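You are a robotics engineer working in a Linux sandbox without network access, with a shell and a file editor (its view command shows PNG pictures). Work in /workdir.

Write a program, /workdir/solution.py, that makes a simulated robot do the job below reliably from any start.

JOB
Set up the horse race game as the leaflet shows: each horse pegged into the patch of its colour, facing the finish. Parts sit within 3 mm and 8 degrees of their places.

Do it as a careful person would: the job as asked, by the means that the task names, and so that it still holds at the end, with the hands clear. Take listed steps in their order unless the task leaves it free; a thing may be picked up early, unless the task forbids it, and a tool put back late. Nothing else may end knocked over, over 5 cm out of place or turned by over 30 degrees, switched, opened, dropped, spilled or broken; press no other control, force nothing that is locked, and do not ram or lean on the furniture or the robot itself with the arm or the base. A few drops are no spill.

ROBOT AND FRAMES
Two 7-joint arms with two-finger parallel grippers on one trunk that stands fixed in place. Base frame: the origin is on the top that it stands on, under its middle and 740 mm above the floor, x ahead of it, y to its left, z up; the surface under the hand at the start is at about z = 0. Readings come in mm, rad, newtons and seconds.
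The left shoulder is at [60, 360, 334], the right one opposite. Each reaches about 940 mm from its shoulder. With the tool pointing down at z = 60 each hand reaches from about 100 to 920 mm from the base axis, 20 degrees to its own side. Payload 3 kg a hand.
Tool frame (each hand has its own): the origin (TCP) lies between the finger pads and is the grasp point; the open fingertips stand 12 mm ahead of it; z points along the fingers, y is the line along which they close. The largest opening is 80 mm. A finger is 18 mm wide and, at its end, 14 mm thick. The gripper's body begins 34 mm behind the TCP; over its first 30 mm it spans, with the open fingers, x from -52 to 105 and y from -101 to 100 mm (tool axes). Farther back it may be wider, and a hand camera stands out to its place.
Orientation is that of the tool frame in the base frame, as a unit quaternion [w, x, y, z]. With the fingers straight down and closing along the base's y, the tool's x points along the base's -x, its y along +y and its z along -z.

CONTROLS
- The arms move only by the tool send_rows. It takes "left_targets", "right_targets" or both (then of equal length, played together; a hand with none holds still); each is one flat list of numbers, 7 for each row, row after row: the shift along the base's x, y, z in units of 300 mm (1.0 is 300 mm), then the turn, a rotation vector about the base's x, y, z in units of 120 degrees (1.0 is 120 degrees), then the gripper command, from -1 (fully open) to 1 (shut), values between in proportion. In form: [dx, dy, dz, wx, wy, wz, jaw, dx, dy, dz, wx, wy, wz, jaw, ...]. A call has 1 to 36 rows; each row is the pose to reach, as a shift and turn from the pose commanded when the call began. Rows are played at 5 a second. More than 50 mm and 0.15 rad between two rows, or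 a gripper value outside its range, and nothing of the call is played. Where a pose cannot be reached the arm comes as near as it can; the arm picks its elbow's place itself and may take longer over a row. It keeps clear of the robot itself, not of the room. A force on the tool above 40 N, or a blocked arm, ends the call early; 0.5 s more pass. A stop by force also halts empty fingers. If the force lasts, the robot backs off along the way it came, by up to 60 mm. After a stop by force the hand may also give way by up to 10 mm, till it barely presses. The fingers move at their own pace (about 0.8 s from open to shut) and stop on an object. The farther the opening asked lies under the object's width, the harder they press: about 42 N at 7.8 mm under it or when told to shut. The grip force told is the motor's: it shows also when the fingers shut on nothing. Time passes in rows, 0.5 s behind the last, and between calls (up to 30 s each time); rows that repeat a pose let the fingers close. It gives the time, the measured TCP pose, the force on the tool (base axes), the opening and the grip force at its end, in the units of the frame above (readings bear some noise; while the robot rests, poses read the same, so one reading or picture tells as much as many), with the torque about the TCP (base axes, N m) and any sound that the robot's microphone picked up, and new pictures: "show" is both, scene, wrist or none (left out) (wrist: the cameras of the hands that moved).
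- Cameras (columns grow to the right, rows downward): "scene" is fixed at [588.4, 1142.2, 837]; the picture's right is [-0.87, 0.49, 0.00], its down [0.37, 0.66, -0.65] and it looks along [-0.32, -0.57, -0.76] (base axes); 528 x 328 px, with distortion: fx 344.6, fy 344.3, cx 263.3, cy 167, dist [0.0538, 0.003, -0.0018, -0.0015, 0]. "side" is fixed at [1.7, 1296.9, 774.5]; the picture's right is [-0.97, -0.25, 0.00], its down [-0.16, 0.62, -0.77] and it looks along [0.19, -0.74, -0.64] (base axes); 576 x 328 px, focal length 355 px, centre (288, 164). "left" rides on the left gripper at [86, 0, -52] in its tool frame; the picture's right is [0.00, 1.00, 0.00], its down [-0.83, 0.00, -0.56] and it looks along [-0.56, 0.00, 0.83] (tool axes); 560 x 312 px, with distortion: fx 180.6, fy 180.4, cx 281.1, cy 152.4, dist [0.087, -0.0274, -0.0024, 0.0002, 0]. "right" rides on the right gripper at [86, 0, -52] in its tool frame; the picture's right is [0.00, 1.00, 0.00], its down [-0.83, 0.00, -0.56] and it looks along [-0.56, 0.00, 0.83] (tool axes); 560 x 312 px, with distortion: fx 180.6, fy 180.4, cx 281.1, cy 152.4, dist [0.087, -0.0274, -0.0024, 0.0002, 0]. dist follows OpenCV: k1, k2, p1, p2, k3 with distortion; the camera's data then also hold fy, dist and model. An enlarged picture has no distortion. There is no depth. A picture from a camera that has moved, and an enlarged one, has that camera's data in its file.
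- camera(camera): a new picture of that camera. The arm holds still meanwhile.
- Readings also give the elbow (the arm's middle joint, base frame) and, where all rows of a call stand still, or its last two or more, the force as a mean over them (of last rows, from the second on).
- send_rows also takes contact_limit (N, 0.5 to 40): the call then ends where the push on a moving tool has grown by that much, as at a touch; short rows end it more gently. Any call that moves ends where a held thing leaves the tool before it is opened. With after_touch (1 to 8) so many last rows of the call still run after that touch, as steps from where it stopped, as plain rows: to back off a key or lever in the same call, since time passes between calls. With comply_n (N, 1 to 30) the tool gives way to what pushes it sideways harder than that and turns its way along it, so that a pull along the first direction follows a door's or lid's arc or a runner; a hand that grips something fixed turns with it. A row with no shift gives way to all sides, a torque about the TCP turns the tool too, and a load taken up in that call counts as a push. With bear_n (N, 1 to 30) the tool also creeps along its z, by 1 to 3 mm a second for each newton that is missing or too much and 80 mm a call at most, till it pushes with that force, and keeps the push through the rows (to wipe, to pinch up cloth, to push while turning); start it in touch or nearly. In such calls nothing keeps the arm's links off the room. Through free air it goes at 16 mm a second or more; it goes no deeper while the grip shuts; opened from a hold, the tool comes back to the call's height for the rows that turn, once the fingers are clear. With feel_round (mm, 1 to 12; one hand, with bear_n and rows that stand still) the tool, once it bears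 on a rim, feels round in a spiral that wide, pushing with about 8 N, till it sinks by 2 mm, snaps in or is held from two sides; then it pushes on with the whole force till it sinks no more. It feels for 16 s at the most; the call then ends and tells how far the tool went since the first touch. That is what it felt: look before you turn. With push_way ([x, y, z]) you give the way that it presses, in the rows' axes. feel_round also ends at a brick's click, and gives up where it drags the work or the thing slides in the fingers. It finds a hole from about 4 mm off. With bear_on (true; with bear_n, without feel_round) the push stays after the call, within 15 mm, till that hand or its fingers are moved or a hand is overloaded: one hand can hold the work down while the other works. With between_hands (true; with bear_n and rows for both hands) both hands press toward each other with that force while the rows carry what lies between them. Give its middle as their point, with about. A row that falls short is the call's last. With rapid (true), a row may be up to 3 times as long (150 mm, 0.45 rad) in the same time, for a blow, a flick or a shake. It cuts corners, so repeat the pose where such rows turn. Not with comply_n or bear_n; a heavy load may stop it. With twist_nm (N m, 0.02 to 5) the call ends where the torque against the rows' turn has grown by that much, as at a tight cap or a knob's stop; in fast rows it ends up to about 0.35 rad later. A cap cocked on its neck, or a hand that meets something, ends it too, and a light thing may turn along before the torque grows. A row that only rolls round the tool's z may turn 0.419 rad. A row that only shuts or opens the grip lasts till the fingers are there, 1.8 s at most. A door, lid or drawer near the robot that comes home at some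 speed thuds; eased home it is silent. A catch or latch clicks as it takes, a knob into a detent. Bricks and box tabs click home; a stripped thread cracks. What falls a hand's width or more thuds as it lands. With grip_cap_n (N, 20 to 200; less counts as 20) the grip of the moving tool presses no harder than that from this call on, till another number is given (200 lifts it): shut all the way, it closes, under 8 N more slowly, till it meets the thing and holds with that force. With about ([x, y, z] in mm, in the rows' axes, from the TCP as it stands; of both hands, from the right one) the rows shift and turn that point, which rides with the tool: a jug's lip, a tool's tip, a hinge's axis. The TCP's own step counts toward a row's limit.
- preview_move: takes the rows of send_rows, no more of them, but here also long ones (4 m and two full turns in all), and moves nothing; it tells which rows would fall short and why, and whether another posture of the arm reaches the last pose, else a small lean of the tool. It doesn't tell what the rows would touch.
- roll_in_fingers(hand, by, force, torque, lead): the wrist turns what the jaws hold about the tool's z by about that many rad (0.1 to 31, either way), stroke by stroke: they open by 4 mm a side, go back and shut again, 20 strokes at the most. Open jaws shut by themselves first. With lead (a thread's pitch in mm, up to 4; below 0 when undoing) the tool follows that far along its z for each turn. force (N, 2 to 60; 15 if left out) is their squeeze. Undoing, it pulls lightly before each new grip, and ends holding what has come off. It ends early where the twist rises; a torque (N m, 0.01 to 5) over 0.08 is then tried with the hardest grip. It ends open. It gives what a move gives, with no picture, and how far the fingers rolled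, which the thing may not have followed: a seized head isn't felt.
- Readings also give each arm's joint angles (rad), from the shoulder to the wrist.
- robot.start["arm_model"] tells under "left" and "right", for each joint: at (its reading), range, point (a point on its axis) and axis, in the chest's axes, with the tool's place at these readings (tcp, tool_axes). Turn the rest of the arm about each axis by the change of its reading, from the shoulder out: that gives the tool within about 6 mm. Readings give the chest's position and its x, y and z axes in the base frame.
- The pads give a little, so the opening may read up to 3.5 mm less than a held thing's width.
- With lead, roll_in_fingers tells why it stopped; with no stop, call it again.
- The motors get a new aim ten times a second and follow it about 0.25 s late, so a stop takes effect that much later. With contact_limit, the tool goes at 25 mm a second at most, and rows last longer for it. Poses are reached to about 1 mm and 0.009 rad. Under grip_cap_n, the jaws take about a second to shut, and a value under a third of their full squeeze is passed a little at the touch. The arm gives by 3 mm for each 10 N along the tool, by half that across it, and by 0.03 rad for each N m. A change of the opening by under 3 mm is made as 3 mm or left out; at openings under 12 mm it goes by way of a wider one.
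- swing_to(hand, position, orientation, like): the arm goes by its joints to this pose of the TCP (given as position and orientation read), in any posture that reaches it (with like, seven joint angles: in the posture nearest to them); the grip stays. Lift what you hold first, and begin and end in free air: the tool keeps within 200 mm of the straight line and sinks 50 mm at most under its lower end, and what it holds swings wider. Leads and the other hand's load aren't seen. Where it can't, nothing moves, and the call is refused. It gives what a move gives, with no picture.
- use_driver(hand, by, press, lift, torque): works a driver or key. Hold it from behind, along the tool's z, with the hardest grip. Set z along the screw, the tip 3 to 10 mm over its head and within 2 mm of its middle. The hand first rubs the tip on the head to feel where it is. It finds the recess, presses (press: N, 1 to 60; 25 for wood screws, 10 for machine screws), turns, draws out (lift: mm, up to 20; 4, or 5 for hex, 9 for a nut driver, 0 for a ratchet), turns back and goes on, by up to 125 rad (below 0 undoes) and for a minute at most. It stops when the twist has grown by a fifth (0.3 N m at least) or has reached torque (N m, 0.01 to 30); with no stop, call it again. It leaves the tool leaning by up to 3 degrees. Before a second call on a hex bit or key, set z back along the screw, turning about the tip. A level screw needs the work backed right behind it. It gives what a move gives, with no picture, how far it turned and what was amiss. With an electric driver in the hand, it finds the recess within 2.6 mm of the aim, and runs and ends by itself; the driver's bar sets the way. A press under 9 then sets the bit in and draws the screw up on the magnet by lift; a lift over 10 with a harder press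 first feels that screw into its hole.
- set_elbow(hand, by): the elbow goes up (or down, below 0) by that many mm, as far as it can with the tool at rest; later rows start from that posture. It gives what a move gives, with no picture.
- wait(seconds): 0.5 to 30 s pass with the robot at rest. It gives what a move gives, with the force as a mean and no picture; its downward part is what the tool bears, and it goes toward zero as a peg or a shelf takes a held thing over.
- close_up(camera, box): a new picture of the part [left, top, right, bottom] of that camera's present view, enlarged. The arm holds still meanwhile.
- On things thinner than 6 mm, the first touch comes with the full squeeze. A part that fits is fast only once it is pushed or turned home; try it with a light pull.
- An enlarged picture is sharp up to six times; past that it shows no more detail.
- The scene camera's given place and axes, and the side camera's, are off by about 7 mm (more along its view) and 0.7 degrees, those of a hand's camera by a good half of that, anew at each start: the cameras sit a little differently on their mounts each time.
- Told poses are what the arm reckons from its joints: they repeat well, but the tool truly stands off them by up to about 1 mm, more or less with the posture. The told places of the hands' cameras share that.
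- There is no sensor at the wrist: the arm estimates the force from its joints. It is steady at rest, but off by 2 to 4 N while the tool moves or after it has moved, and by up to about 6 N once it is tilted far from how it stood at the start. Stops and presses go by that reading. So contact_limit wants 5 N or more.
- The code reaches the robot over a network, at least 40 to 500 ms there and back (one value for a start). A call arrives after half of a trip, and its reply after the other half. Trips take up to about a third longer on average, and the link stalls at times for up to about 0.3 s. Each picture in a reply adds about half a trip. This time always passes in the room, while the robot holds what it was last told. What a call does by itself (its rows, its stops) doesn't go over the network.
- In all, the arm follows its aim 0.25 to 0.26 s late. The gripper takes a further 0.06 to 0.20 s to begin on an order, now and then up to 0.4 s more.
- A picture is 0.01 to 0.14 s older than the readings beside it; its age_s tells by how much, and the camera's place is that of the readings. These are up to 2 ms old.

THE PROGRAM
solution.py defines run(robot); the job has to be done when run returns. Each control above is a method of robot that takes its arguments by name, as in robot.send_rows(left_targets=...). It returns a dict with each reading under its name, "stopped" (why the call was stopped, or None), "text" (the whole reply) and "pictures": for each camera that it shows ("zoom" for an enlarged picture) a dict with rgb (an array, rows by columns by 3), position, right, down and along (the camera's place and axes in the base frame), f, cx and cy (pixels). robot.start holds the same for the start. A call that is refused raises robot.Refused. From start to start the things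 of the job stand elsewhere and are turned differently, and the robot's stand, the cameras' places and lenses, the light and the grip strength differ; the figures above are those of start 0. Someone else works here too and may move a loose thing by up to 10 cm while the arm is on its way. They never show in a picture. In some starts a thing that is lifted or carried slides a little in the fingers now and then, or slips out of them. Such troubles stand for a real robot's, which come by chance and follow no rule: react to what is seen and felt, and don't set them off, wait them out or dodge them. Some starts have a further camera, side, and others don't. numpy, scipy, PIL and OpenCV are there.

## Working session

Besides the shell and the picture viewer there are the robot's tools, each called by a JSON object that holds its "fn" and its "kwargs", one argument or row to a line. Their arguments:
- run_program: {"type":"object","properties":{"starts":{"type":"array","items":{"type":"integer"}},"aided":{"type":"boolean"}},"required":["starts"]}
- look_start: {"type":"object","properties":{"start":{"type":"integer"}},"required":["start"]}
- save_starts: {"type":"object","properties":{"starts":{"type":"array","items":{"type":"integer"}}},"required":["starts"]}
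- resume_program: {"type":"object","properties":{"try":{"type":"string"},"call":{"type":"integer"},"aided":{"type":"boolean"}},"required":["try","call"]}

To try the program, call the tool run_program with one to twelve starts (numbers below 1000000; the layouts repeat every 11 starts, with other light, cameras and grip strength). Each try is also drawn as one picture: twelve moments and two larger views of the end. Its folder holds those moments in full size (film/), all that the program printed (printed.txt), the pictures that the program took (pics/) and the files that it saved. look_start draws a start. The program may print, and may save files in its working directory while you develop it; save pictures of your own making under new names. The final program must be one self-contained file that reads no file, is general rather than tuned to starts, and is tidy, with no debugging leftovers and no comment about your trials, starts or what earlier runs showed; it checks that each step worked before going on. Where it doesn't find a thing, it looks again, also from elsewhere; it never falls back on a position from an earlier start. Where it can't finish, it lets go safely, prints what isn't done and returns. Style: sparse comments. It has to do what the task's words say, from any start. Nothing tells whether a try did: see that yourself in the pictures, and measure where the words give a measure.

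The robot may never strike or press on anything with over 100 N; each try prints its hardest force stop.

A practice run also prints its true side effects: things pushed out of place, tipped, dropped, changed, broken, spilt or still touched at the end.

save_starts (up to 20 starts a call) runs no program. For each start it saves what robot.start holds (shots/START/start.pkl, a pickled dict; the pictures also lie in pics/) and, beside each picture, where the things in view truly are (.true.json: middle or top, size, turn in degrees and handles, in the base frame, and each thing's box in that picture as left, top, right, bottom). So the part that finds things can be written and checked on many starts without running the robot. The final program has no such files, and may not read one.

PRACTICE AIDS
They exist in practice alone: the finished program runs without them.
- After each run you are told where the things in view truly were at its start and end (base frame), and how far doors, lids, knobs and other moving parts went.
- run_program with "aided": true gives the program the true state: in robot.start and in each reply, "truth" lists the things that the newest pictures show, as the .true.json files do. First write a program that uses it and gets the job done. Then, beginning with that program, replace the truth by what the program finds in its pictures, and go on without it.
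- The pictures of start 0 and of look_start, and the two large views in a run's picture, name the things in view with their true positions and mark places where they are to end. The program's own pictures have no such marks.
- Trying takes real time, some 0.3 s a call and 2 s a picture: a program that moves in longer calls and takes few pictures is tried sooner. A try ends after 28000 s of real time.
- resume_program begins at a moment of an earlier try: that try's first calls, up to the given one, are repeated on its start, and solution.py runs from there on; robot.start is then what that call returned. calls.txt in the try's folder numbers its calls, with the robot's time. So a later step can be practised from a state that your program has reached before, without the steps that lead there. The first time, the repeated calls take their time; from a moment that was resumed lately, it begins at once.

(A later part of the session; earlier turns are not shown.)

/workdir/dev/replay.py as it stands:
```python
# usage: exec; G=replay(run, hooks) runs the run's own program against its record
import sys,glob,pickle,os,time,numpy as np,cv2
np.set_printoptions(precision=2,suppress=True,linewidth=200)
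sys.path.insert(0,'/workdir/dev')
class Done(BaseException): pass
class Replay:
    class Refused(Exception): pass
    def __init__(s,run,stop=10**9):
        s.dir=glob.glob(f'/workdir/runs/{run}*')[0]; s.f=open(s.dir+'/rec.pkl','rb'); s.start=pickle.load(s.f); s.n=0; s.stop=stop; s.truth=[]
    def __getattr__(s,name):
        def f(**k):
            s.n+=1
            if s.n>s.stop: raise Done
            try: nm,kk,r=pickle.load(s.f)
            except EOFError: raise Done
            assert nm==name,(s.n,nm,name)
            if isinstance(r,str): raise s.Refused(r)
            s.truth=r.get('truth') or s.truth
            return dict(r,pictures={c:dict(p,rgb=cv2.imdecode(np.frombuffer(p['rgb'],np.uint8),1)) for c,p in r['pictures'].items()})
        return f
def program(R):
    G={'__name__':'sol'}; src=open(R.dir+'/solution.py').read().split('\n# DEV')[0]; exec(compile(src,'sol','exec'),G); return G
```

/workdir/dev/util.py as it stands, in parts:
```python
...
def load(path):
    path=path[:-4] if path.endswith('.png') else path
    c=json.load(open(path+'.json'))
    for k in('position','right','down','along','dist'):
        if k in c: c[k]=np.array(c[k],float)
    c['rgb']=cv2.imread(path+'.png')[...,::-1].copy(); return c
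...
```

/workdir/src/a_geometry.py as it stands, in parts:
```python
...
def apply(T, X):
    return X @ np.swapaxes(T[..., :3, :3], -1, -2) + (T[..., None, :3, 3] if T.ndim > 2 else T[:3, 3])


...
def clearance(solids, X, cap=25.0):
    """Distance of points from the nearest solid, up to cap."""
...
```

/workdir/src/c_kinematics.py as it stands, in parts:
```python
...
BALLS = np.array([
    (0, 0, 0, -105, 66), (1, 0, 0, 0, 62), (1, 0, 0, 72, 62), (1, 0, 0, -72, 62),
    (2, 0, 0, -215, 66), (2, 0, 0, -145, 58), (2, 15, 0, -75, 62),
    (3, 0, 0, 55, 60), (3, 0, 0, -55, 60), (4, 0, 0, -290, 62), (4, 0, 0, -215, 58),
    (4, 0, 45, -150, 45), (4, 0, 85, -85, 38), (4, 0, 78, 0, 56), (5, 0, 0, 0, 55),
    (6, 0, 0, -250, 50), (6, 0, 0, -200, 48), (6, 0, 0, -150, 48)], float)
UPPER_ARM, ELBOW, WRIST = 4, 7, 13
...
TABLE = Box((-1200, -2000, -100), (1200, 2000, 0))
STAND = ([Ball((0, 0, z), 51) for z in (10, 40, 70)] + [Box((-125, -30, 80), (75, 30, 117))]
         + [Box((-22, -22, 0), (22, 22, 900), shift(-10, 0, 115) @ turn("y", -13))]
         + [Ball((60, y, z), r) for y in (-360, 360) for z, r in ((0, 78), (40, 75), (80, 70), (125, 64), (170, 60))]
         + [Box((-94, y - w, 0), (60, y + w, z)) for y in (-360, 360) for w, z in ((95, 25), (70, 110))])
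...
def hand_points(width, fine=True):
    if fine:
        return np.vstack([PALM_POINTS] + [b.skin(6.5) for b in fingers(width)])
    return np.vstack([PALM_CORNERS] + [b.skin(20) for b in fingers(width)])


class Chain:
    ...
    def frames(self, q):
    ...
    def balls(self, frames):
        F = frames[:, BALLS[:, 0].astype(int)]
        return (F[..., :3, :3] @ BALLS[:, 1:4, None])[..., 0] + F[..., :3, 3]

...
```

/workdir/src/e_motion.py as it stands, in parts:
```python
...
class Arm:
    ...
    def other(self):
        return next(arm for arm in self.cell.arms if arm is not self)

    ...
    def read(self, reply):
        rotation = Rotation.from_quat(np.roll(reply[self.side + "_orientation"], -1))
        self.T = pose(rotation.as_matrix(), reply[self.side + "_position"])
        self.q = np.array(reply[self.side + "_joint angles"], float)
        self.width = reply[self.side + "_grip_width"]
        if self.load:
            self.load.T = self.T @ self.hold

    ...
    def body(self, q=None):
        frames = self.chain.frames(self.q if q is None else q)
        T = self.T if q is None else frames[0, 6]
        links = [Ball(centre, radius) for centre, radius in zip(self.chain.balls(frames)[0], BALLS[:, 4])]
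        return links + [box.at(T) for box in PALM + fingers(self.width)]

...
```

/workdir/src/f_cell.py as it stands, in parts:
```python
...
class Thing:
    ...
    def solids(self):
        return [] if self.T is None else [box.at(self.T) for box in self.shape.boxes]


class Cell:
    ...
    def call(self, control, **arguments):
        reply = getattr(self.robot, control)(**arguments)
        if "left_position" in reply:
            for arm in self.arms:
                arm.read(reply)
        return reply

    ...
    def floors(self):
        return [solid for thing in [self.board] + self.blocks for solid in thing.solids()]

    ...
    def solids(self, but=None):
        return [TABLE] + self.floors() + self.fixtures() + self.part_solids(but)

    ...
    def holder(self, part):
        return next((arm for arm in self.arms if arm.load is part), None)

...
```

```bash
cd /workdir && grep -v "search\|REFUSED\|fit aim\|closed True\|   pick$\|   place$\|^left_\|^right_\|gauge\|rows \|INSERT True\|True True" runs/017_start8/log.txt | cut -c1-200 | head -120
```

```text
   1    0.0    5 glimpse 0.78 (array([ 335.7, -525.8]), -91)
  10   16.6    5 tour [array([ 329.4, -822.7,  354.8])]
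  10   16.6    8 board 1 [ 350.8 -509.8   23. ] -92.5
  20   38.1    9 align right True [ 5.8 -1.1 -0.9 -0.   0.3 -0.2] [ 341.9 -512.3   23. ] -92.1
  80  121.4   11 align left True [ 4.  -0.8 -1.7 -0.1 -0.   0.2] [ 340.5 -511.3   22.7] -92.1
 120  152.3   14 tour [array([ 533.1, -178. ,  355.3]), array([  324.5, -1079.4,   354.1]), array([ 323.8, -343.6,  354.4]), array([ 388.4, -557.2,  377.8]), array([ 372. , -607.9,  377.3])]
 120  152.3   49 stock; missing ['fence', 'fence'] True
 207  246.8   53 tour [array([ 111.7, -608.2,  377. ]), array([334.5,  97.8, 355.3]), array([ 141.8, -547.9,  377.4]), array([ 232.8, -853.5,  354.7]), array([ 194. , -701.9,  377.4]), array([ 266.1, 
 207  246.8   70 stock; missing [] True
 207  246.8   70 ===  yellow horse [-132.   18.    0.]
 207  246.8   70  plan yellow horse [ 136.1 -235.7   24.7] 5.0 [r c2.5 tilt45 roll0 at[10.  0. 24.] w10+14] [r c2.2 tilt46 roll-0 at[10.  0. 24.] w10+7]
 216  283.4   72     fit inspect horse 0.73 [ 0.8 -3.1  0.4 -0.1 -0.1  0.7] yaw 23.9 tilt 0.2 | true [ 0.1  0.8 -0.1] yaw 24.0 tilt 0
 220  289.2   72  plan yellow horse [ 137.1 -238.    85.7] 2.2 [r c2.2 tilt45 roll0 at[10.  0. 23.] w11+7]
 229  301.9   73 ===  blue horse [-68.  54.   0.]
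 229  301.9   74  plan blue horse [476.6 -76.   24.7] 1.6 [r c0.7 tilt30 roll-0 at[-0.  0. 22.] w10+14] [r c0.9 tilt30 roll0 at[-0.  0. 22.] w10+7]
 233  308.7   74     fit inspect horse 0.68 [-2.6 -1.1  0.5  0.   0.   0.1] yaw -66.5 tilt 0.0 | true [ 1.   0.1 -0.1] yaw -66.0 tilt 0
 237  314.7   74  plan blue horse [473.1 -76.8  85.3] 0.9 [r c0.9 tilt30 roll0 at[ 1. -0. 21.] w11+7]
 246  329.3   75 ===  red horse [-132.   90.    0.]
 246  329.3   76  plan red horse [ 324.9 -261.4   34.7] 2.3 [l c1.3 tilt15 roll0 at[-10.   0.  23.] w10+14] [l c0.5 tilt15 roll0 at[-10.   0.  23.] w10+7]
 250  337.8   76     fit inspect horse 0.72 [ 0.  -0.2  0.3 -0.   0.  -0.5] yaw -90.5 tilt 0.0 | true [ 0.1 -1.4  0. ] yaw -90.0 tilt 0
 254  343.6   76  plan red horse [ 325.3 -262.8   95.2] 0.5 [l c0.5 tilt15 roll0 at[-10.  -1.  23.] w11+7]
 262  355.8   77 ===  black horse [-68. -90.   0.]
 262  355.8   77  plan black horse [ 545.5 -174.    24.7] 2.8 [r c0.1 tilt15 roll0 at[ 0.  0. 22.] w10+14] [r c2.6 tilt15 roll0 at[ 0.  0. 22.] w10+7]
 269  371.1   78     fit inspect horse 0.76 [-1.   1.1  0.   0.   0.1 -0.4] yaw -173.7 tilt 0.1 | true [-0.5 -1.   0.3] yaw -173.0 tilt 0
 273  376.9   78  plan black horse [ 544.4 -173.6   84.7] 2.7 [r c2.7 tilt15 roll0 at[ 1.  0. 21.] w11+7]
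 286  396.3   80 ===  orange horse [-132.  -54.    0.]
 286  396.3   80  plan orange horse [206.4 -79.   24.7] 3.1 [l c0.4 tilt0 roll0 at[ 0.  0. 22.] w10+14] [l c2.6 tilt0 roll0 at[ 0.  0. 22.] w10+7]
 291  407.8   80     fit inspect horse 0.74 [-0.9 -0.8  0.4 -0.   0.  -0.2] yaw -10.3 tilt 0.1 | true [ 0.5 -2.2 -0. ] yaw -10.0 tilt 0
 295  413.8   81  plan orange horse [205.7 -79.6  85.4] 2.7 [l c2.7 tilt0 roll0 at[ 0. -1. 22.] w11+7]
 319  448.6   81 HALT in place the left arm has no way there
 319  448.6   81  plan orange horse [ 279.4 -346.7   49.2] 5.2 [l c5.2 tilt0 roll0 at[ 0. -1. 22.] w11+7]
 326  448.6   82 HALT in place the left arm has no way there
 326  448.6   82  plan orange horse [ 279.4 -346.7   49.2] 8.4 [l c8.4 tilt0 roll0 at[ 0. -1. 22.] w11+7]
 337  462.1   82 HALT in place the left arm has no way there
 337  462.1   84  plan orange horse [ 427.1 -256.1  190.6] 11.4 [l c11.4 tilt0 roll0 at[ 0. -1. 22.] w11+7]
 360  491.4   84 HALT in place the left arm was stopped
 360  491.4   86  plan orange horse [ 286.8 -339.1   43.7] 11.4 [l c11.4 tilt0 roll0 at[ 0. -1. 22.] w11+7]
 371  502.9   87 HALT in place the left arm has no way there
 371  502.9   87 SET ASIDE
 371  502.9   87 HALT in set_aside there is no room to lay down the orange horse
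 371  502.9   87 SET ASIDE
 371  502.9   87 HALT in set_aside there is no room to lay down the orange horse
 371  502.9   87 SET ASIDE
 371  502.9   87 HALT in set_aside there is no room to lay down the orange horse
 371  502.9   87 ===  purple horse [-68. -18.   0.]
 371  502.9   97  plan purple horse [ 135.6 -470.9   24.7] 12.4 [r c6.9 tilt60 roll-0 at[21.  0. 33.] w10+32] [r c3.6 tilt60 roll0 at[21.  0. 33.] w10+7]
 377  524.2   98     fit inspect horse 0.71 [ 1.8 -2.1  0.4 -0.1 -0.   0.1] yaw -153.0 tilt 0.1 | true [ 0.7 -0.  -0.1] yaw -153.0 tilt 0
 381  530.2  100  plan purple horse [ 130.9 -461.3   86. ] 3.5 [r c3.5 tilt59 roll0 at[24.  0. 32.] w11+7]
 397  554.7  101 SET ASIDE
 398  557.8  101 HALT in set_aside there is no room to lay down the orange horse
 398  557.8  101 SET ASIDE
 398  557.8  102 HALT in set_aside there is no room to lay down the orange horse
 398  557.8  102 SET ASIDE
 398  557.8  102 HALT in set_aside there is no room to lay down the orange horse
 398  557.8  102 ===  fence [-104.  122.    0.]
 398  557.8  107  plan fence [ 115.8 -595.5   20. ] 5.9 [r c1.9 tilt15 roll0 at[25.  0. 29.] w8+14] [r c3.4 tilt17 roll8 at[25.  0. 29.] w8+7]
 402  569.5  107     fit inspect fence 0.74 [-0.9  1.4  0.3 -0.   0.1  0.2] yaw -84.3 tilt 0.1 | true [ 1.1 -0.9 -0.3] yaw -84.0 tilt 0
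 406  575.5  108  plan fence [ 114.8 -592.9   80.1] 3.5 [r c3.5 tilt17 roll8 at[26.  0. 29.] w8+7]
 418  601.5  111 SET ASIDE
 419  605.4  112 HALT in set_aside there is no room to lay down the orange horse
 419  605.4  112 SET ASIDE
 419  605.4  112 HALT in set_aside there is no room to lay down the orange horse
 419  605.4  112 SET ASIDE
 419  605.4  112 HALT in set_aside there is no room to lay down the orange horse
 419  605.4  112 ===  fence [ 24. 122.   0.]
 419  605.4  118  plan fence [ 271.1 -795.6   30. ] 2.8 [r c0.1 tilt0 roll0 at[-24.   0.  30.] w8+14] [r c2.1 tilt4 roll4 at[-24.   0.  30.] w8+7]
 422  615.8  118     fit inspect fence 0.71 [-0.9 -1.3  0.5 -0.1  0.   0. ] yaw -90.4 tilt 0.3 | true [-0.3 -1.1 -0.6] yaw -90.0 tilt 0
 426  621.7  119  plan fence [ 270.2 -795.6   91.6] 2.1 [r c2.1 tilt4 roll-4 at[-23.  -0.  29.] w8+7]
 436  642.5  120 SET ASIDE
 437  645.8  120 HALT in set_aside there is no room to lay down the orange horse
 437  645.8  120 SET ASIDE
 437  645.8  121 HALT in set_aside there is no room to lay down the orange horse
 437  645.8  121 SET ASIDE
 437  645.8  121 HALT in set_aside there is no room to lay down the orange horse
 437  645.8  121 ===  fence [-104. -122.    0.]
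 437  645.8  125  plan fence [ 128.8 -774.6   20. ] 7.6 [r c0.3 tilt15 roll0 at[25.  0. 23.] w8+14] [r c7.0 tilt17 roll8 at[25.  0. 23.] w8+7]
 437  645.8  129  plan fence [ 226.  -795.5   30.1] 7.5 [r c0.2 tilt15 roll0 at[25.  0. 23.] w8+14] [r c7.0 tilt17 roll8 at[25.  0. 23.] w8+7]
 440  658.1  129     fit inspect fence 0.78 [-0.7 -1.4  0.5 -0.  -0.  -0.1] yaw -90.5 tilt 0.3 | true [-0.4 -1.1 -0.6] yaw -90.0 tilt 0
 444  664.1  130  plan fence [ 225.  -795.8   91.6] 6.9 [r c6.9 tilt17 roll8 at[26.  0. 23.] w9+7]
 460  679.2  133 HALT in place the right arm has no way there
 460  679.2  136  plan fence [ 225.5 -590.9  174.4] 11.2 [r c11.2 tilt17 roll8 at[26.  0. 23.] w9+7]
 475  695.0  136 HALT in place the right arm has no way there
 475  695.0  139  plan fence [ 306.3 -425.2  105.8] 13.7 [r c13.7 tilt17 roll8 at[26.  0. 23.] w9+7]
 485  723.9  153 HALT in place the right arm has no way there
 485  723.9  156  plan fence [ 423.2 -515.9  203.9] 16.5 [r c16.5 tilt17 roll8 at[26.  0. 23.] w9+7]
 494  732.0  157 HALT in place the right arm has no way there
 494  732.0  161  plan fence [ 370.  -525.5  140.8] 22.8 <meet [ 368. -425.  191.] w20> <meet [ 388. -372.  176.] w10> [r c9.5 tilt46 roll8 at[54.  0. 31.] w10+7]
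 494  732.0  161   hand_over
 495  737.2  161    SOUND heard: thud
 503  748.4  162     fit hand_over fence 0.69 [-2.4  0.3  0.  -0.2  0.1 -0.3] yaw -150.6 tilt 45.4 | true [ 1.1 -0.6 -0.9] yaw -150.0 tilt 45
 509  761.7  166  plan fence [ 384.2 -404.9  182.1] 17.4 <meet [ 387. -372.  245.] w10> [r c9.5 tilt46 roll8 at[54.  0. 31.] w10+7]
 509  761.7  166   hand_over
 510  767.6  168 HALT in hand_over the left arm has no way there
 510  767.6  168 SET ASIDE
 510  767.6  168 HALT in set_aside there is no room to lay down the fence
 510  767.6  168 SET ASIDE
 510  767.6  168 HALT in set_aside there is no room to lay down the fence
 510  767.6  168 SET ASIDE
 510  767.6  169 HALT in set_aside there is no room to lay down the fence
 510  767.6  169 ===  fence [  24. -122.    0.]
 510  767.6  171  plan fence [ 384.2 -404.9  182.1] 6.4 <meet [ 482. -387.  252.] w8> [r c1.4 tilt45 roll0 at[24.  0. 19.] w8+7]
 510  767.6  171   hand_over
 518  789.5  173     fit hand_over fence 0.64 [ 0.5  1.3 -0.6 -0.1  0.2 -0.3] yaw -96.9 tilt 57.8 | true [-0.5 -0.2 -0.3] yaw -96.0 tilt 58
 525  802.4  173  plan fence [ 473.5 -409.7  255.5] 1.5 [r c1.5 tilt45 roll0 at[25.  0. 19.] w9+7]
 534  815.9  175 ===  cup [158.  18.   0.]
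 534  815.9  176  plan cup [ 466.9 -748.    25. ] 0.3 [r c0.2 tilt15 roll0 at[-0.  0. 32.] w26+14] [r c0.1 tilt15 roll0 at[-0.  0. 32.] w26+7]
 538  823.3  176     fit inspect cup 0.72 [ 2.5  0.  -0.2  0.  -0.  -0. ] yaw -0.0 tilt 0.0 | true [-0.4 -0.   0.2] yaw -119.0 tilt 0
 542  829.9  177  plan cup [ 469.4 -746.8   84.9] 0.1 [r c0.1 tilt15 roll0 at[ 1. -0. 31.] w26+7]
 551  841.5  177 ===  post [116. 122.   0.]
 551  841.5  182  plan post [ 417.4 -747.8   58. ] 0.1 [r c0.0 tilt0 roll-0 at[-0.  0. 57.] w14+14] [r c0.0 tilt0 roll0 at[-0.  0. 57.] w14+7]
 554  849.5  182     fit inspect post 0.70 [-2.4 -1.6 -0.3 -0.2 -0.  -0. ] yaw 0.0 tilt 0.2 | true [-0.  -0.7  0.3] yaw -90.0 tilt 0
 558  855.5  183  plan post [ 415.1 -749.6  117. ] 0.0 [r c0.0 tilt0 roll0 at[-0. -0. 57.] w15+7]
 566  867.4  183 ===  post [ 116. -122.    0.]
 566  867.4  188  plan post [ 415.4 -801.1   63. ] 0.6 [r c0.2 tilt15 roll-0 at[-0.  0. 67.] w14+14] [r c0.2 tilt15 roll0 at[-0.  0. 67.] w14+7]
 569  880.6  188     fit inspect post 0.62 [ 1.5  1.1 -0.5  0.2  0.1 -0. ] yaw 0.0 tilt 0.2 | true [-1.9  2.  -4.5] yaw -90.0 tilt 0
 573  886.6  189  plan post [ 416.  -798.9  120.9] 0.3 [r c0.3 tilt16 roll1 at[ 0. -0. 68.] w14+7]
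 581  901.1  189 ===  beam [116.   0.  76.]
 581  901.1  190  plan beam [ 375.6 -907.2   12.4] 1.3 [r c0.3 tilt1 roll1 at[-55.   0.  18.] w16+14] [r c0.2 tilt0 roll0 at[-55.   0.  18.] w16+7]
 584  906.4  190     fit inspect beam 0.85 [-1.  -1.7 -0.2 -0.1 -0.  -0.1] yaw 0.7 tilt 1.0 | true [0.4 0.9 0.7] yaw -89.0 tilt 0
 588  912.4  191  plan beam [ 373.7 -907.8   71.4] 0.2 [r c0.2 tilt0 roll0 at[-54.   0.  19.] w17+7]
```

View /workdir/runs/017_start8/film.png

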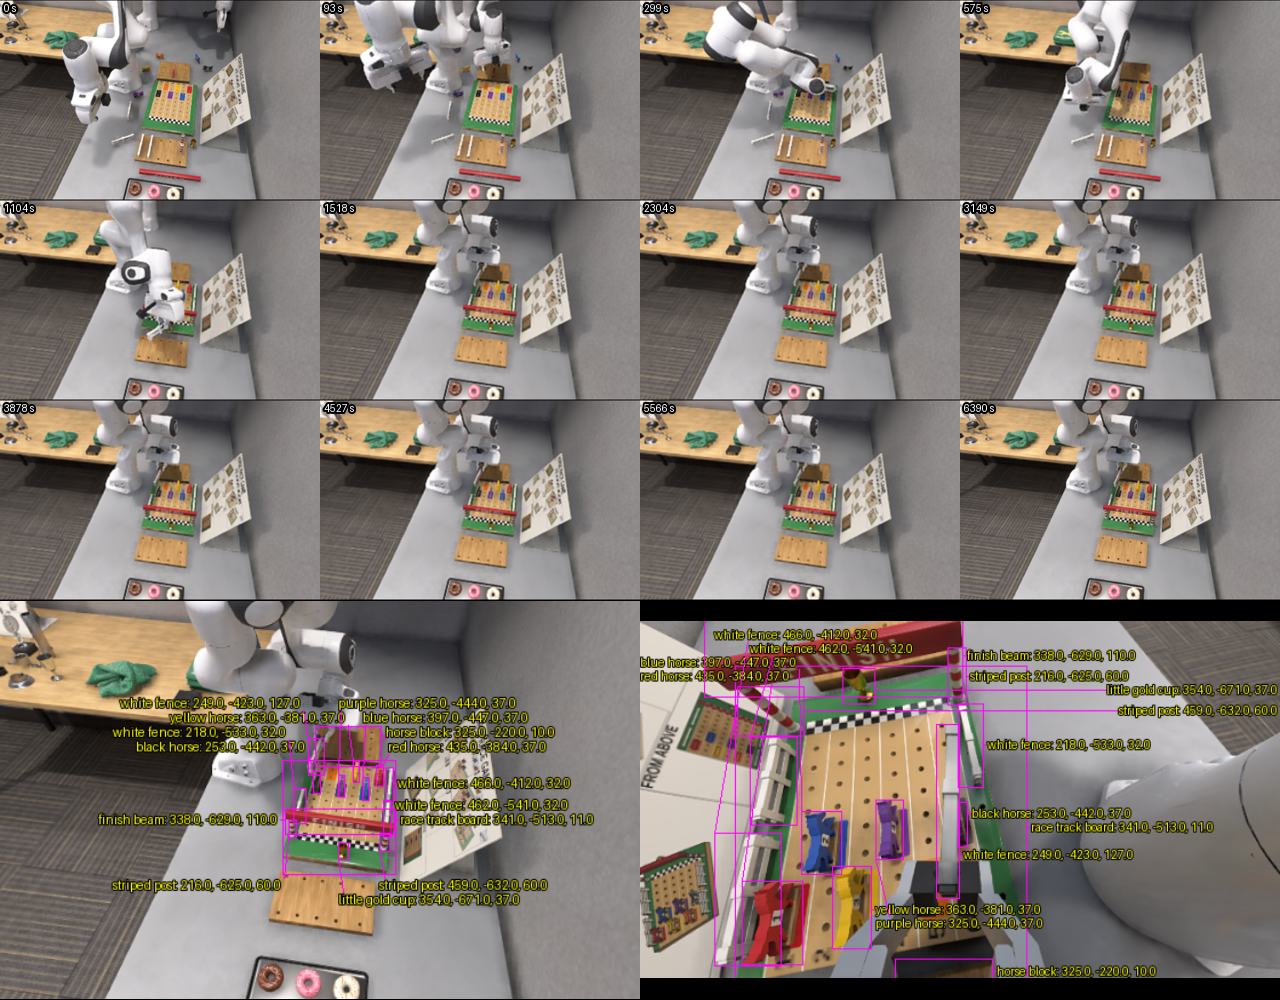

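```bash
cd /workdir && cat > dev/r4.py <<'EOF'
# table of swings: replay and note gaps
exec(open('/workdir/dev/replay.py').read())
run,stop=sys.argv[1],int(sys.argv[2])
R=Replay(run,stop); G=program(R); globals().update({k:v for k,v in G.items() if k[0]!='_'})
out=[]; call=Cell.call
def gap(a,q,solids,pts):
    fr=a.chain.frames(q); b=a.chain.balls(fr)
    return min(clearance(solids,apply(fr[:,6],pts),150).min(),(clearance(solids,b[:,UPPER_ARM+1:],220)-BALLS[UPPER_ARM+1:,4]).min())
def c2(c,control,**k):
    if control!='swing_to': return call(c,control,**k)
    a=c.arms[k['hand']=='right']; q0=a.q.copy(); q=np.array(k['like']); P=hand_points(a.width,False)
    things=c.floors()+c.leaflet.solids()+[s for p in c.parts if not c.holder(p) for s in p.solids()]+[TABLE]
    path=np.linspace(q0,q,12)
    row=dict(n=R.n+1,side=a.side,q0=q0,q=q,qo=a.other.q.copy(),load=a.load and a.load.name,width=a.width,wo=a.other.width,T=a.chain.frames(q)[0,6],T0=a.T.copy(),
      g=np.array([[gap(a,x,S,P) for x in(q0[None],q[None],path)] for S in(things,STAND,a.other.body())]),board=c.board.T)
    out.append(row)
    try: r=call(c,control,**k); row['ok']=True; row['q1']=a.q.copy(); return r
    except R.Refused: row['ok']=False; raise
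Cell.call=c2
import io,contextlib
try:
    with contextlib.redirect_stdout(io.StringIO()): G['run'](R)
except Done: pass
pickle.dump(out,open(f'/workdir/dev/cache/sw_{run}.pkl','wb')); print(run,len(out),R.n)
EOF
export OMP_NUM_THREADS=1 OPENBLAS_NUM_THREADS=1; (python3 dev/r4.py 017_start0 740 & (python3 dev/r4.py 017_start8 800; python3 dev/r4.py 015_start3 600); wait)
```

```text
<function run at 0x7f899a6dd3a0> 326 801
<function run at 0x7f5a3204d3a0> 293 732
<function run at 0x7fba57b985e0> 146 550
```

```bash
cd /workdir && ls dev/cache | grep sw_; sed -i 's/^run,stop=/RUN,stop=/; s/Replay(run,/Replay(RUN,/; s/sw_{run}/sw_{RUN}/; s/print(run,/print(RUN,/' dev/r4.py; cd dev/cache; python3 - <<'EOF'
import glob,pickle,os
for f in glob.glob('sw_<*'):
    d=pickle.load(open(f,'rb')); os.rename(f,{326:'sw_017_start8.pkl',293:'sw_017_start0.pkl',146:'sw_015_start3.pkl'}[len(d)])
EOF
cd /workdir; cat > dev/r5.py <<'EOF'
import pickle,glob,numpy as np
np.set_printoptions(precision=1,suppress=True,linewidth=200)
D=[dict(r,run=f[-10:-4]) for f in sorted(glob.glob('/workdir/dev/cache/sw_*.pkl')) for r in pickle.load(open(f,'rb'))]
ok=[r for r in D if r['ok']]; print(len(D),len(ok))
g=np.array([r['g'].ravel() for r in ok]); print('ok minima',g.min(0),'\n5%',np.percentile(g,5,axis=0))
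dev=np.array([np.abs(r['q1']-r['q']).max() for r in ok]); print('posture dev',np.percentile(dev,[50,75,90,95,99,100]).round(3).tolist())
for r,d in zip(ok,dev):
    if d>.25: print('DEV',r['run'],r['n'],r['side'][0],r['q'],r['q1'])
seen=[]
for r in D:
    if not r['ok'] and not any(np.abs(r['q']-s).max()<.05 for s in seen):
        seen.append(r['q']); 
        if len(seen)<75: print(r['run'],r['n'],r['side'][0],(r['load'] or '-')[:3],r['T'][:3,3].round(),r['g'][0].round(),r['g'][1].round(),r['g'][2].round(),r['q0'],r['q'])
print(len(seen))
EOF
python3 dev/r5.py | sed 's/\. / /g; s/\.\]/]/g; s/  */ /g'
```

```text
sw_<function run at 0x7f5a3204d3a0>.pkl
sw_<function run at 0x7f899a6dd3a0>.pkl
sw_<function run at 0x7fba57b985e0>.pkl
765 497
ok minima [ 3 19.5 3 12.4 13.3 12.4 18.8 15 15 ] 
5% [30.6 31.5 23.1 39.7 40.5 36.2 31.5 31.8 23.1]
posture dev [0.027, 0.053, 0.083, 0.116, 0.226, 0.795]
DEV start3 84 l [ 1.3 -0 -0.6 2.8 -0.4 0.6 -0.5] [ 0.8 -0 -0.2 2.8 -0.4 0.6 -0.5]
DEV start3 475 r [-0.5 0 1.1 2.8 -0 0.4 -2 ] [ 0 0 0.6 2.8 0 0.4 -2 ]
DEV start3 541 r [-0.2 -0 0.9 2.6 -0 0.6 -2.5] [ 0.3 -0 0.4 2.5 -0 0.6 -2.5]
DEV start0 126 l [-0.5 0 -0.2 2.8 0 0.3 -2.3] [-1.1 0 -0 2.8 -0 0.3 -1.5]
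DEV start0 409 r [ 1 0.7 0.1 1.5 0.1 0.6 -0.6] [ 1 0.4 0.1 1.7 0.1 0.9 -0.6]
start3 119 l red [406 712 238] [ 73 150 73] [ 34 150 34] [150 150 150] [-0.4 0.2 -0.7 2.8 -2.5 -0.5 0.1] [-0.5 -0.1 -0.3 2.6 -1.2 0.4 0.1]
start3 304 l - [ 314 -271 105] [76 38 31] [150 100 100] [150 76 76] [ 0.6 0.2 0.1 1.9 -0.1 1.2 -0.5] [ 1.1 0.8 0.1 1.4 -0.2 1.2 -0.3]
start3 375 l - [ 91 -103 89] [34 37 34] [150 28 28] [150 92 90] [ 0.7 0.3 -0.1 2.4 0.1 0.5 -0.9] [ 1.4 0.2 0.1 2.5 -0.1 0.4 -3.1]
start3 388 l fen [202 156 144] [90 79 63] [102 122 102] [150 150 150] [ 0.1 0.2 1.1 2.6 1.2 -0.1 -1.5] [-0.6 0.2 1.7 2.7 2.8 -0.5 -0.1]
start3 389 l fen [291 55 140] [90 64 64] [102 118 102] [150 150 150] [ 0.1 0.2 1.1 2.6 1.2 -0.1 -1.5] [-0.2 0.2 1.4 2.6 2 -0.3 -0.8]
start3 402 l - [ 134 -206 89] [38 36 23] [88 18 18] [150 23 23] [-0 0.3 1.2 2.7 2.4 -0.4 0.4] [1.2 0.5 0.2 2.1 0.3 0.6 1.2]
start3 411 l - [ 134 -206 89] [87 36 36] [80 19 19] [56 23 23] [1 0.3 0.3 2.2 0.5 0.6 1 ] [ 1.2 0.5 0.2 2.1 0.3 0.6 -2 ]
start3 422 l - [ 134 -206 89] [100 36 36] [140 18 17] [101 23 23] [ 1 0.4 0.2 2.1 0.2 0.7 -1.6] [ 0.8 0.6 0.6 2.1 -0.1 0.6 1.4]
start3 429 l - [ 134 -206 89] [64 36 36] [32 19 19] [34 23 23] [0.8 0.5 0.5 2.1 0 0.7 0.6] [ 0.8 0.6 0.6 2.1 -0.1 0.6 -1.8]
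start3 437 l - [ 134 -206 89] [57 36 31] [37 18 15] [28 23 23] [1.2 0.4 0.2 2.1 0.2 0.8 0.2] [ 1.8 0.5 -0.4 2.1 0.7 0.8 0.9]
start3 438 l - [ 134 -190 87] [57 34 34] [37 22 22] [28 26 26] [1.2 0.4 0.2 2.1 0.2 0.8 0.2] [ 1.5 0.5 -0.1 2.1 0.5 0.8 0.6]
start3 440 l - [ 134 -190 132] [57 79 57] [37 26 26] [28 22 22] [1.2 0.4 0.2 2.1 0.2 0.8 0.2] [ 1.5 0.4 -0.1 2.1 0.4 0.9 0.6]
start3 444 l - [ 130 -195 101] [80 47 47] [25 18 18] [21 23 21] [1.2 0.4 0.2 2.1 0.3 0.8 0.7] [ 1.5 0.5 -0.1 2.1 0.5 0.8 0.8]
start3 447 l - [ 134 -206 89] [78 36 33] [26 19 19] [22 23 22] [1.2 0.4 0.2 2.1 0.3 0.8 0.7] [ 1.8 0.5 -0.4 2.1 0.7 0.8 -2.3]
start3 450 l - [ 128 -199 113] [86 54 54] [71 64 64] [20 21 19] [ 1.4 0.4 -0.1 2.1 0.4 0.9 -0.7] [ 1.6 0.4 -0.2 2.1 0.6 0.8 -1.5]
start3 454 l - [ 130 -199 93] [53 37 37] [65 47 47] [23 25 23] [ 1.3 0.4 0.1 2.1 0.4 0.8 -1.4] [ 1.6 0.5 -0.2 2.1 0.5 0.8 -1.8]
start3 458 l - [ 131 -198 81] [37 26 26] [47 35 35] [24 25 24] [ 1.3 0.5 0.1 2.1 0.3 0.7 -1.7] [ 1.5 0.5 -0.1 2.1 0.5 0.7 -2 ]
start3 462 l - [ 133 -196 75] [28 20 20] [35 29 29] [25 26 25] [ 1.2 0.5 0.2 2.1 0.3 0.7 -1.8] [ 1.5 0.5 -0.1 2.1 0.5 0.7 -2.1]
start0 24 r - [200 367 325] [150 150 150] [131 103 94] [ 51 -74 -74] [ 0.9 0.7 0.3 1.5 -0.2 1 -0.4] [ 1.5 0.5 -0.1 1.4 -0.1 1 0.7]
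start0 25 r - [272 340 251] [150 150 150] [131 94 94] [ 51 -28 -28] [ 0.9 0.7 0.3 1.5 -0.2 1 -0.4] [ 1.2 0.6 0.1 1.5 -0.2 1 0.1]
start0 27 r - [272 340 361] [150 150 150] [131 142 130] [ 51 -13 -13] [ 0.9 0.7 0.3 1.5 -0.2 1 -0.4] [ 1.2 0.5 0.2 1.3 -0.2 1.2 0.1]
start0 28 r - [309 326 275] [150 150 150] [131 143 130] [51 12 12] [ 0.9 0.7 0.3 1.5 -0.2 1 -0.4] [ 1 0.6 0.3 1.4 -0.2 1.1 -0.2]
start0 30 r - [272 340 296] [150 150 150] [131 129 120] [ 51 -27 -27] [ 0.9 0.7 0.3 1.5 -0.2 1 -0.4] [ 1.2 0.6 0.1 1.4 -0.1 1.1 0.1]
start0 148 l yel [402 391 197] [ 62 122 57] [150 131 131] [150 150 150] [-1.6 0.2 0.1 2.6 0.3 0.5 -2.6] [-0.5 -0.3 0 2.9 1.4 1 1.4]
start0 164 r yel [475 366 272] [ 60 117 60] [116 138 116] [71 97 71] [ 1.2 0.8 -0 1.8 0.1 -0.3 0.5] [ 1.2 0.8 -0.2 1.6 0 -0.1 -3 ]
start0 240 l ora [270 604 104] [52 44 22] [150 150 150] [150 150 150] [-0.5 0.4 -0.2 2.2 -0.2 0.7 -0.7] [-0.4 0.2 -0.2 2.6 2.4 -0.3 1.7]
start0 316 l - [ 70 131 89] [145 36 36] [34 19 15] [150 150 150] [-0.7 1.2 2 3 -0.8 1.4 -2.2] [-0.5 0.8 1.6 3 -1.1 0.9 -2.2]
start0 317 l - [ 63 124 140] [145 86 86] [34 17 17] [150 150 150] [-0.7 1.2 2 3 -0.8 1.4 -2.2] [-0.6 1 1.8 3 -1 1.2 -2.2]
start0 324 l - [ 70 131 134] [86 80 80] [17 26 17] [150 150 150] [-0.7 0.8 1.9 3 -0.8 1.1 -2.3] [-0.7 1 1.8 3 -1 1.2 -2.2]
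start0 330 l - [ 70 128 158] [ 80 100 80] [26 52 18] [150 150 150] [-0.8 0.8 2 3 -0.8 1 -2.3] [-0.7 1.1 1.9 3 -1 1.3 -0.6]
start0 331 l - [ 68 129 148] [80 90 80] [26 19 18] [150 150 150] [-0.8 0.8 2 3 -0.8 1 -2.3] [-0.8 0.9 1.9 3 -0.9 1.1 -1.5]
start0 339 l - [ 70 131 89] [100 36 36] [53 28 28] [150 150 150] [-0.8 0.9 2 3 -0.8 1.1 -0.7] [-0.5 0.8 1.6 3 -1.1 0.9 1 ]
start0 340 l - [ 69 126 124] [100 66 66] [53 49 49] [150 150 150] [-0.8 0.9 2 3 -0.8 1.1 -0.7] [-0.7 0.9 1.8 3 -1 1 0.1]
start0 344 l - [ 71 126 111] [66 56 56] [50 44 43] [150 150 150] [-0.8 0.6 2 3 -0.7 0.9 -0 ] [-0.7 0.7 1.8 3 -0.9 0.9 0.5]
start0 348 l - [ 71 127 104] [56 50 50] [43 37 37] [150 150 150] [-0.8 0.6 1.9 3 -0.8 0.8 0.4] [-0.7 0.7 1.8 3 -0.9 0.9 0.7]
start0 352 l - [ 71 127 100] [50 46 46] [37 34 34] [150 150 150] [-0.7 0.6 1.9 3 -0.8 0.7 0.6] [-0.6 0.7 1.7 3 -0.9 0.8 0.8]
start0 361 l - [ 70 131 134] [49 80 49] [36 28 28] [150 150 150] [-0.7 0.6 1.9 3 -0.8 0.8 0.6] [-0.7 1 1.8 3 -1 1.2 1 ]
start0 362 l - [ 66 129 121] [49 67 49] [36 33 33] [150 150 150] [-0.7 0.6 1.9 3 -0.8 0.8 0.6] [-0.7 0.8 1.8 3 -0.9 1 0.8]
start0 372 l - [ 69 128 153] [81 94 81] [28 69 28] [150 150 150] [-0.8 0.8 2 3 -0.8 1 0.8] [-0.8 1 1.9 3 -0.9 1.1 0.1]
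start0 378 l - [ 70 129 99] [107 45 45] [61 21 16] [150 150 150] [-0.8 1 2 3 -0.9 1.2 -0.7] [-0.6 0.9 1.6 3 -1.1 1 -2.2]
start0 379 l - [ 70 126 133] [107 76 76] [61 17 17] [150 150 150] [-0.8 1 2 3 -0.9 1.2 -0.7] [-0.7 1 1.8 3 -1 1.1 -1.4]
start0 383 l - [ 73 126 119] [76 64 64] [17 17 17] [150 150 150] [-0.8 0.8 1.9 3 -0.8 1 -1.6] [-0.7 0.9 1.8 3 -1 1 -1.9]
start0 388 l - [ 70 129 144] [76 90 76] [17 33 17] [150 150 150] [-0.8 0.8 1.9 3 -0.8 1 -1.6] [-0.7 1.1 1.8 3 -1 1.2 -2.2]
start0 389 l - [ 70 128 141] [76 86 76] [17 20 17] [150 150 150] [-0.8 0.8 1.9 3 -0.8 1 -1.6] [-0.8 1 1.8 3 -0.9 1.1 -1.9]
start0 417 r - [102 196 74] [69 52 52] [39 16 16] [73 34 34] [ 1.4 0.3 -0 2.4 -0.1 0.5 -2.5] [ 1.4 0.5 0.1 2.2 -0.1 0.5 -2.5]
start0 435 r - [102 196 74] [104 52 52] [45 16 16] [68 34 34] [ 1.4 0.2 0 2.3 -0.1 0.7 -2.6] [ 1.8 0.5 -0.3 2.2 0.3 0.5 -2.8]
start0 446 r - [102 196 74] [62 52 52] [40 16 16] [79 34 34] [ 1.2 0.3 0.2 2.3 -0.3 0.5 -2.3] [ 1.2 0.5 0.3 2.2 -0.3 0.5 -2.3]
start0 455 r - [116 219 74] [142 52 52] [55 13 13] [60 26 26] [ 1 0.1 0.4 2.3 -0.2 0.7 -2.4] [ 1.1 0.5 0.3 2.1 -0.3 0.6 -2.6]
start0 466 r - [116 219 74] [150 52 52] [60 13 13] [28 26 21] [ 1.2 -0.1 0.3 2.3 -0.1 1 -2.6] [ 2 0.6 -0.5 2.1 0.5 0.6 -3.2]
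start8 23 l - [ 344 -441 268] [150 150 150] [150 145 145] [150 46 46] [ 0.7 0.2 0.1 1.7 -0 1 -2 ] [ 1.1 0.9 0.2 1.1 -0.1 0.7 -3.3]
start8 30 l - [ 344 -441 223] [150 150 150] [150 143 143] [47 42 42] [ 0.9 0.9 0.5 1.1 -0.4 0.7 -3.1] [ 1.1 0.9 0.2 1.2 -0.1 0.6 -3.3]
start8 35 l - [ 325 -401 196] [150 150 150] [150 105 105] [101 39 39] [ 1 1 0.4 0.9 -0.4 1.1 -1.6] [ 1.2 1.1 0 0.7 0 1.3 -0.2]
start8 36 l - [ 349 -403 198] [150 150 150] [150 131 131] [101 60 60] [ 1 1 0.4 0.9 -0.4 1.1 -1.6] [ 1.1 1.1 0.2 0.8 -0.2 1.2 -0.9]
start8 40 l - [ 335 -397 180] [150 143 143] [141 121 121] [61 52 52] [ 0.9 1.1 0.7 0.8 -0.6 1.3 -0.8] [ 1.1 1.1 0.3 0.7 -0.3 1.3 -0.5]
start8 47 l - [ 332 -402 210] [150 150 150] [145 123 123] [57 41 41] [ 1 1.1 0.5 0.7 -0.5 1.3 -0.8] [ 1.1 1.1 0.3 0.7 -0.2 1.3 -0.5]
start8 50 l - [ 319 -368 172] [150 133 133] [150 98 98] [150 38 38] [ 1.2 0.6 -0.1 1.2 0 0.5 -0.5] [ 1.2 0.8 0 1.4 0 0.7 -0.2]
start8 54 l - [ 299 -380 197] [134 150 134] [ 98 112 98] [37 46 37] [ 0.9 0.8 0.4 1.4 -0.3 0.7 -0 ] [ 1.2 0.9 0.1 1.1 -0.1 1.2 0.6]
start8 55 l - [ 319 -373 178] [134 139 134] [ 98 111 98] [37 42 37] [ 0.9 0.8 0.4 1.4 -0.3 0.7 -0 ] [ 1 0.8 0.3 1.3 -0.2 0.9 0.3]
start8 59 l - [ 306 -368 156] [139 119 119] [111 106 103] [42 51 42] [ 0.7 1 0.9 1.2 -0.8 1.1 0.5] [ 0.9 1 0.5 1.1 -0.5 1.1 0.6]
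start8 63 l - [ 308 -368 200] [118 150 118] [104 116 83] [53 38 31] [ 0.6 1.5 1.5 1.1 -1.5 1.5 0.8] [ 0.7 1.1 1 1.1 -0.9 1.3 0.7]
start8 64 l - [ 287 -369 166] [118 128 118] [104 83 83] [53 31 31] [ 0.6 1.5 1.5 1.1 -1.5 1.5 0.8] [ 0.7 1.3 1.2 1.1 -1.2 1.4 0.7]
start8 70 l - [ 277 -364 150] [150 111 111] [117 80 79] [40 32 30] [ 0.7 1.2 1.1 1.1 -1 1.4 0.7] [ 0.9 1 0.6 1.1 -0.6 1.3 0.7]
start8 73 l - [ 366 -436 164] [150 125 125] [150 104 104] [150 41 41] [ 0.7 0.6 0.6 0.8 -0.5 1 -1 ] [ 1.3 1 -0 1 -0.3 0.7 -2.4]
start8 154 l - [ 200 -369 325] [150 150 150] [150 92 92] [150 -14 -14] [ 0.7 0.1 0.1 1.7 -0 1.3 -0.1] [ 1.4 0.7 -0 1.1 0 1.4 0.6]
start8 163 l - [ 200 -369 325] [150 150 150] [150 105 105] [133 -59 -59] [1.1 0.4 0 1.3 0 1.4 0.2] [ 1.2 0.5 0.2 1.5 -0 0.9 -0.2]
start8 165 l - [ 287 -317 416] [150 150 150] [150 147 147] [133 63 63] [1.1 0.4 0 1.3 0 1.4 0.2] [ 1.2 0.4 -0 1.3 0 1.3 0 ]
start8 169 l - [ 225 -351 351] [150 150 150] [150 142 142] [ 63 -23 -23] [ 0.6 0.6 0.9 1.2 -0.5 1.4 0.3] [ 0.9 0.6 0.6 1.4 -0.3 1.2 0 ]
start8 171 l - [ 225 -351 396] [150 150 150] [150 150 150] [63 2 2] [ 0.6 0.6 0.9 1.2 -0.5 1.4 0.3] [ 1 0.5 0.5 1.3 -0.2 1.3 0 ]
start8 173 l - [ 230 -351 393] [150 150 150] [150 150 150] [63 -2 -2] [ 0.6 0.6 0.9 1.2 -0.5 1.4 0.3] [ 1 0.5 0.5 1.2 -0.3 1.3 0.5]
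start8 175 l - [ 200 -369 370] [150 150 150] [150 125 125] [ 63 -37 -37] [ 0.6 0.6 0.9 1.2 -0.5 1.4 0.3] [ 1.3 0.5 0.2 1.3 -0.3 1.1 0.7]
start8 176 l - [ 235 -348 373] [150 150 150] [150 150 150] [63 -1 -1] [ 0.6 0.6 0.9 1.2 -0.5 1.4 0.3] [ 0.9 0.6 0.6 1.3 -0.4 1.3 0.5]
start8 178 l - [ 230 -351 458] [150 150 150] [150 150 150] [63 -1 -1] [ 0.6 0.6 0.9 1.2 -0.5 1.4 0.3] [ 1 0.6 0.6 1 -0.4 1.5 0.5]
start8 180 l - [ 200 -369 325] [150 150 150] [150 92 92] [ 63 -56 -56] [ 0.6 0.6 0.9 1.2 -0.5 1.4 0.3] [ 1.4 0.7 0 1.1 -0 1.4 -0.2]
start8 181 l - [ 245 -344 343] [150 150 150] [150 149 149] [ 63 -11 -11] [ 0.6 0.6 0.9 1.2 -0.5 1.4 0.3] [ 1 0.6 0.5 1.2 -0.2 1.4 0 ]
124
```

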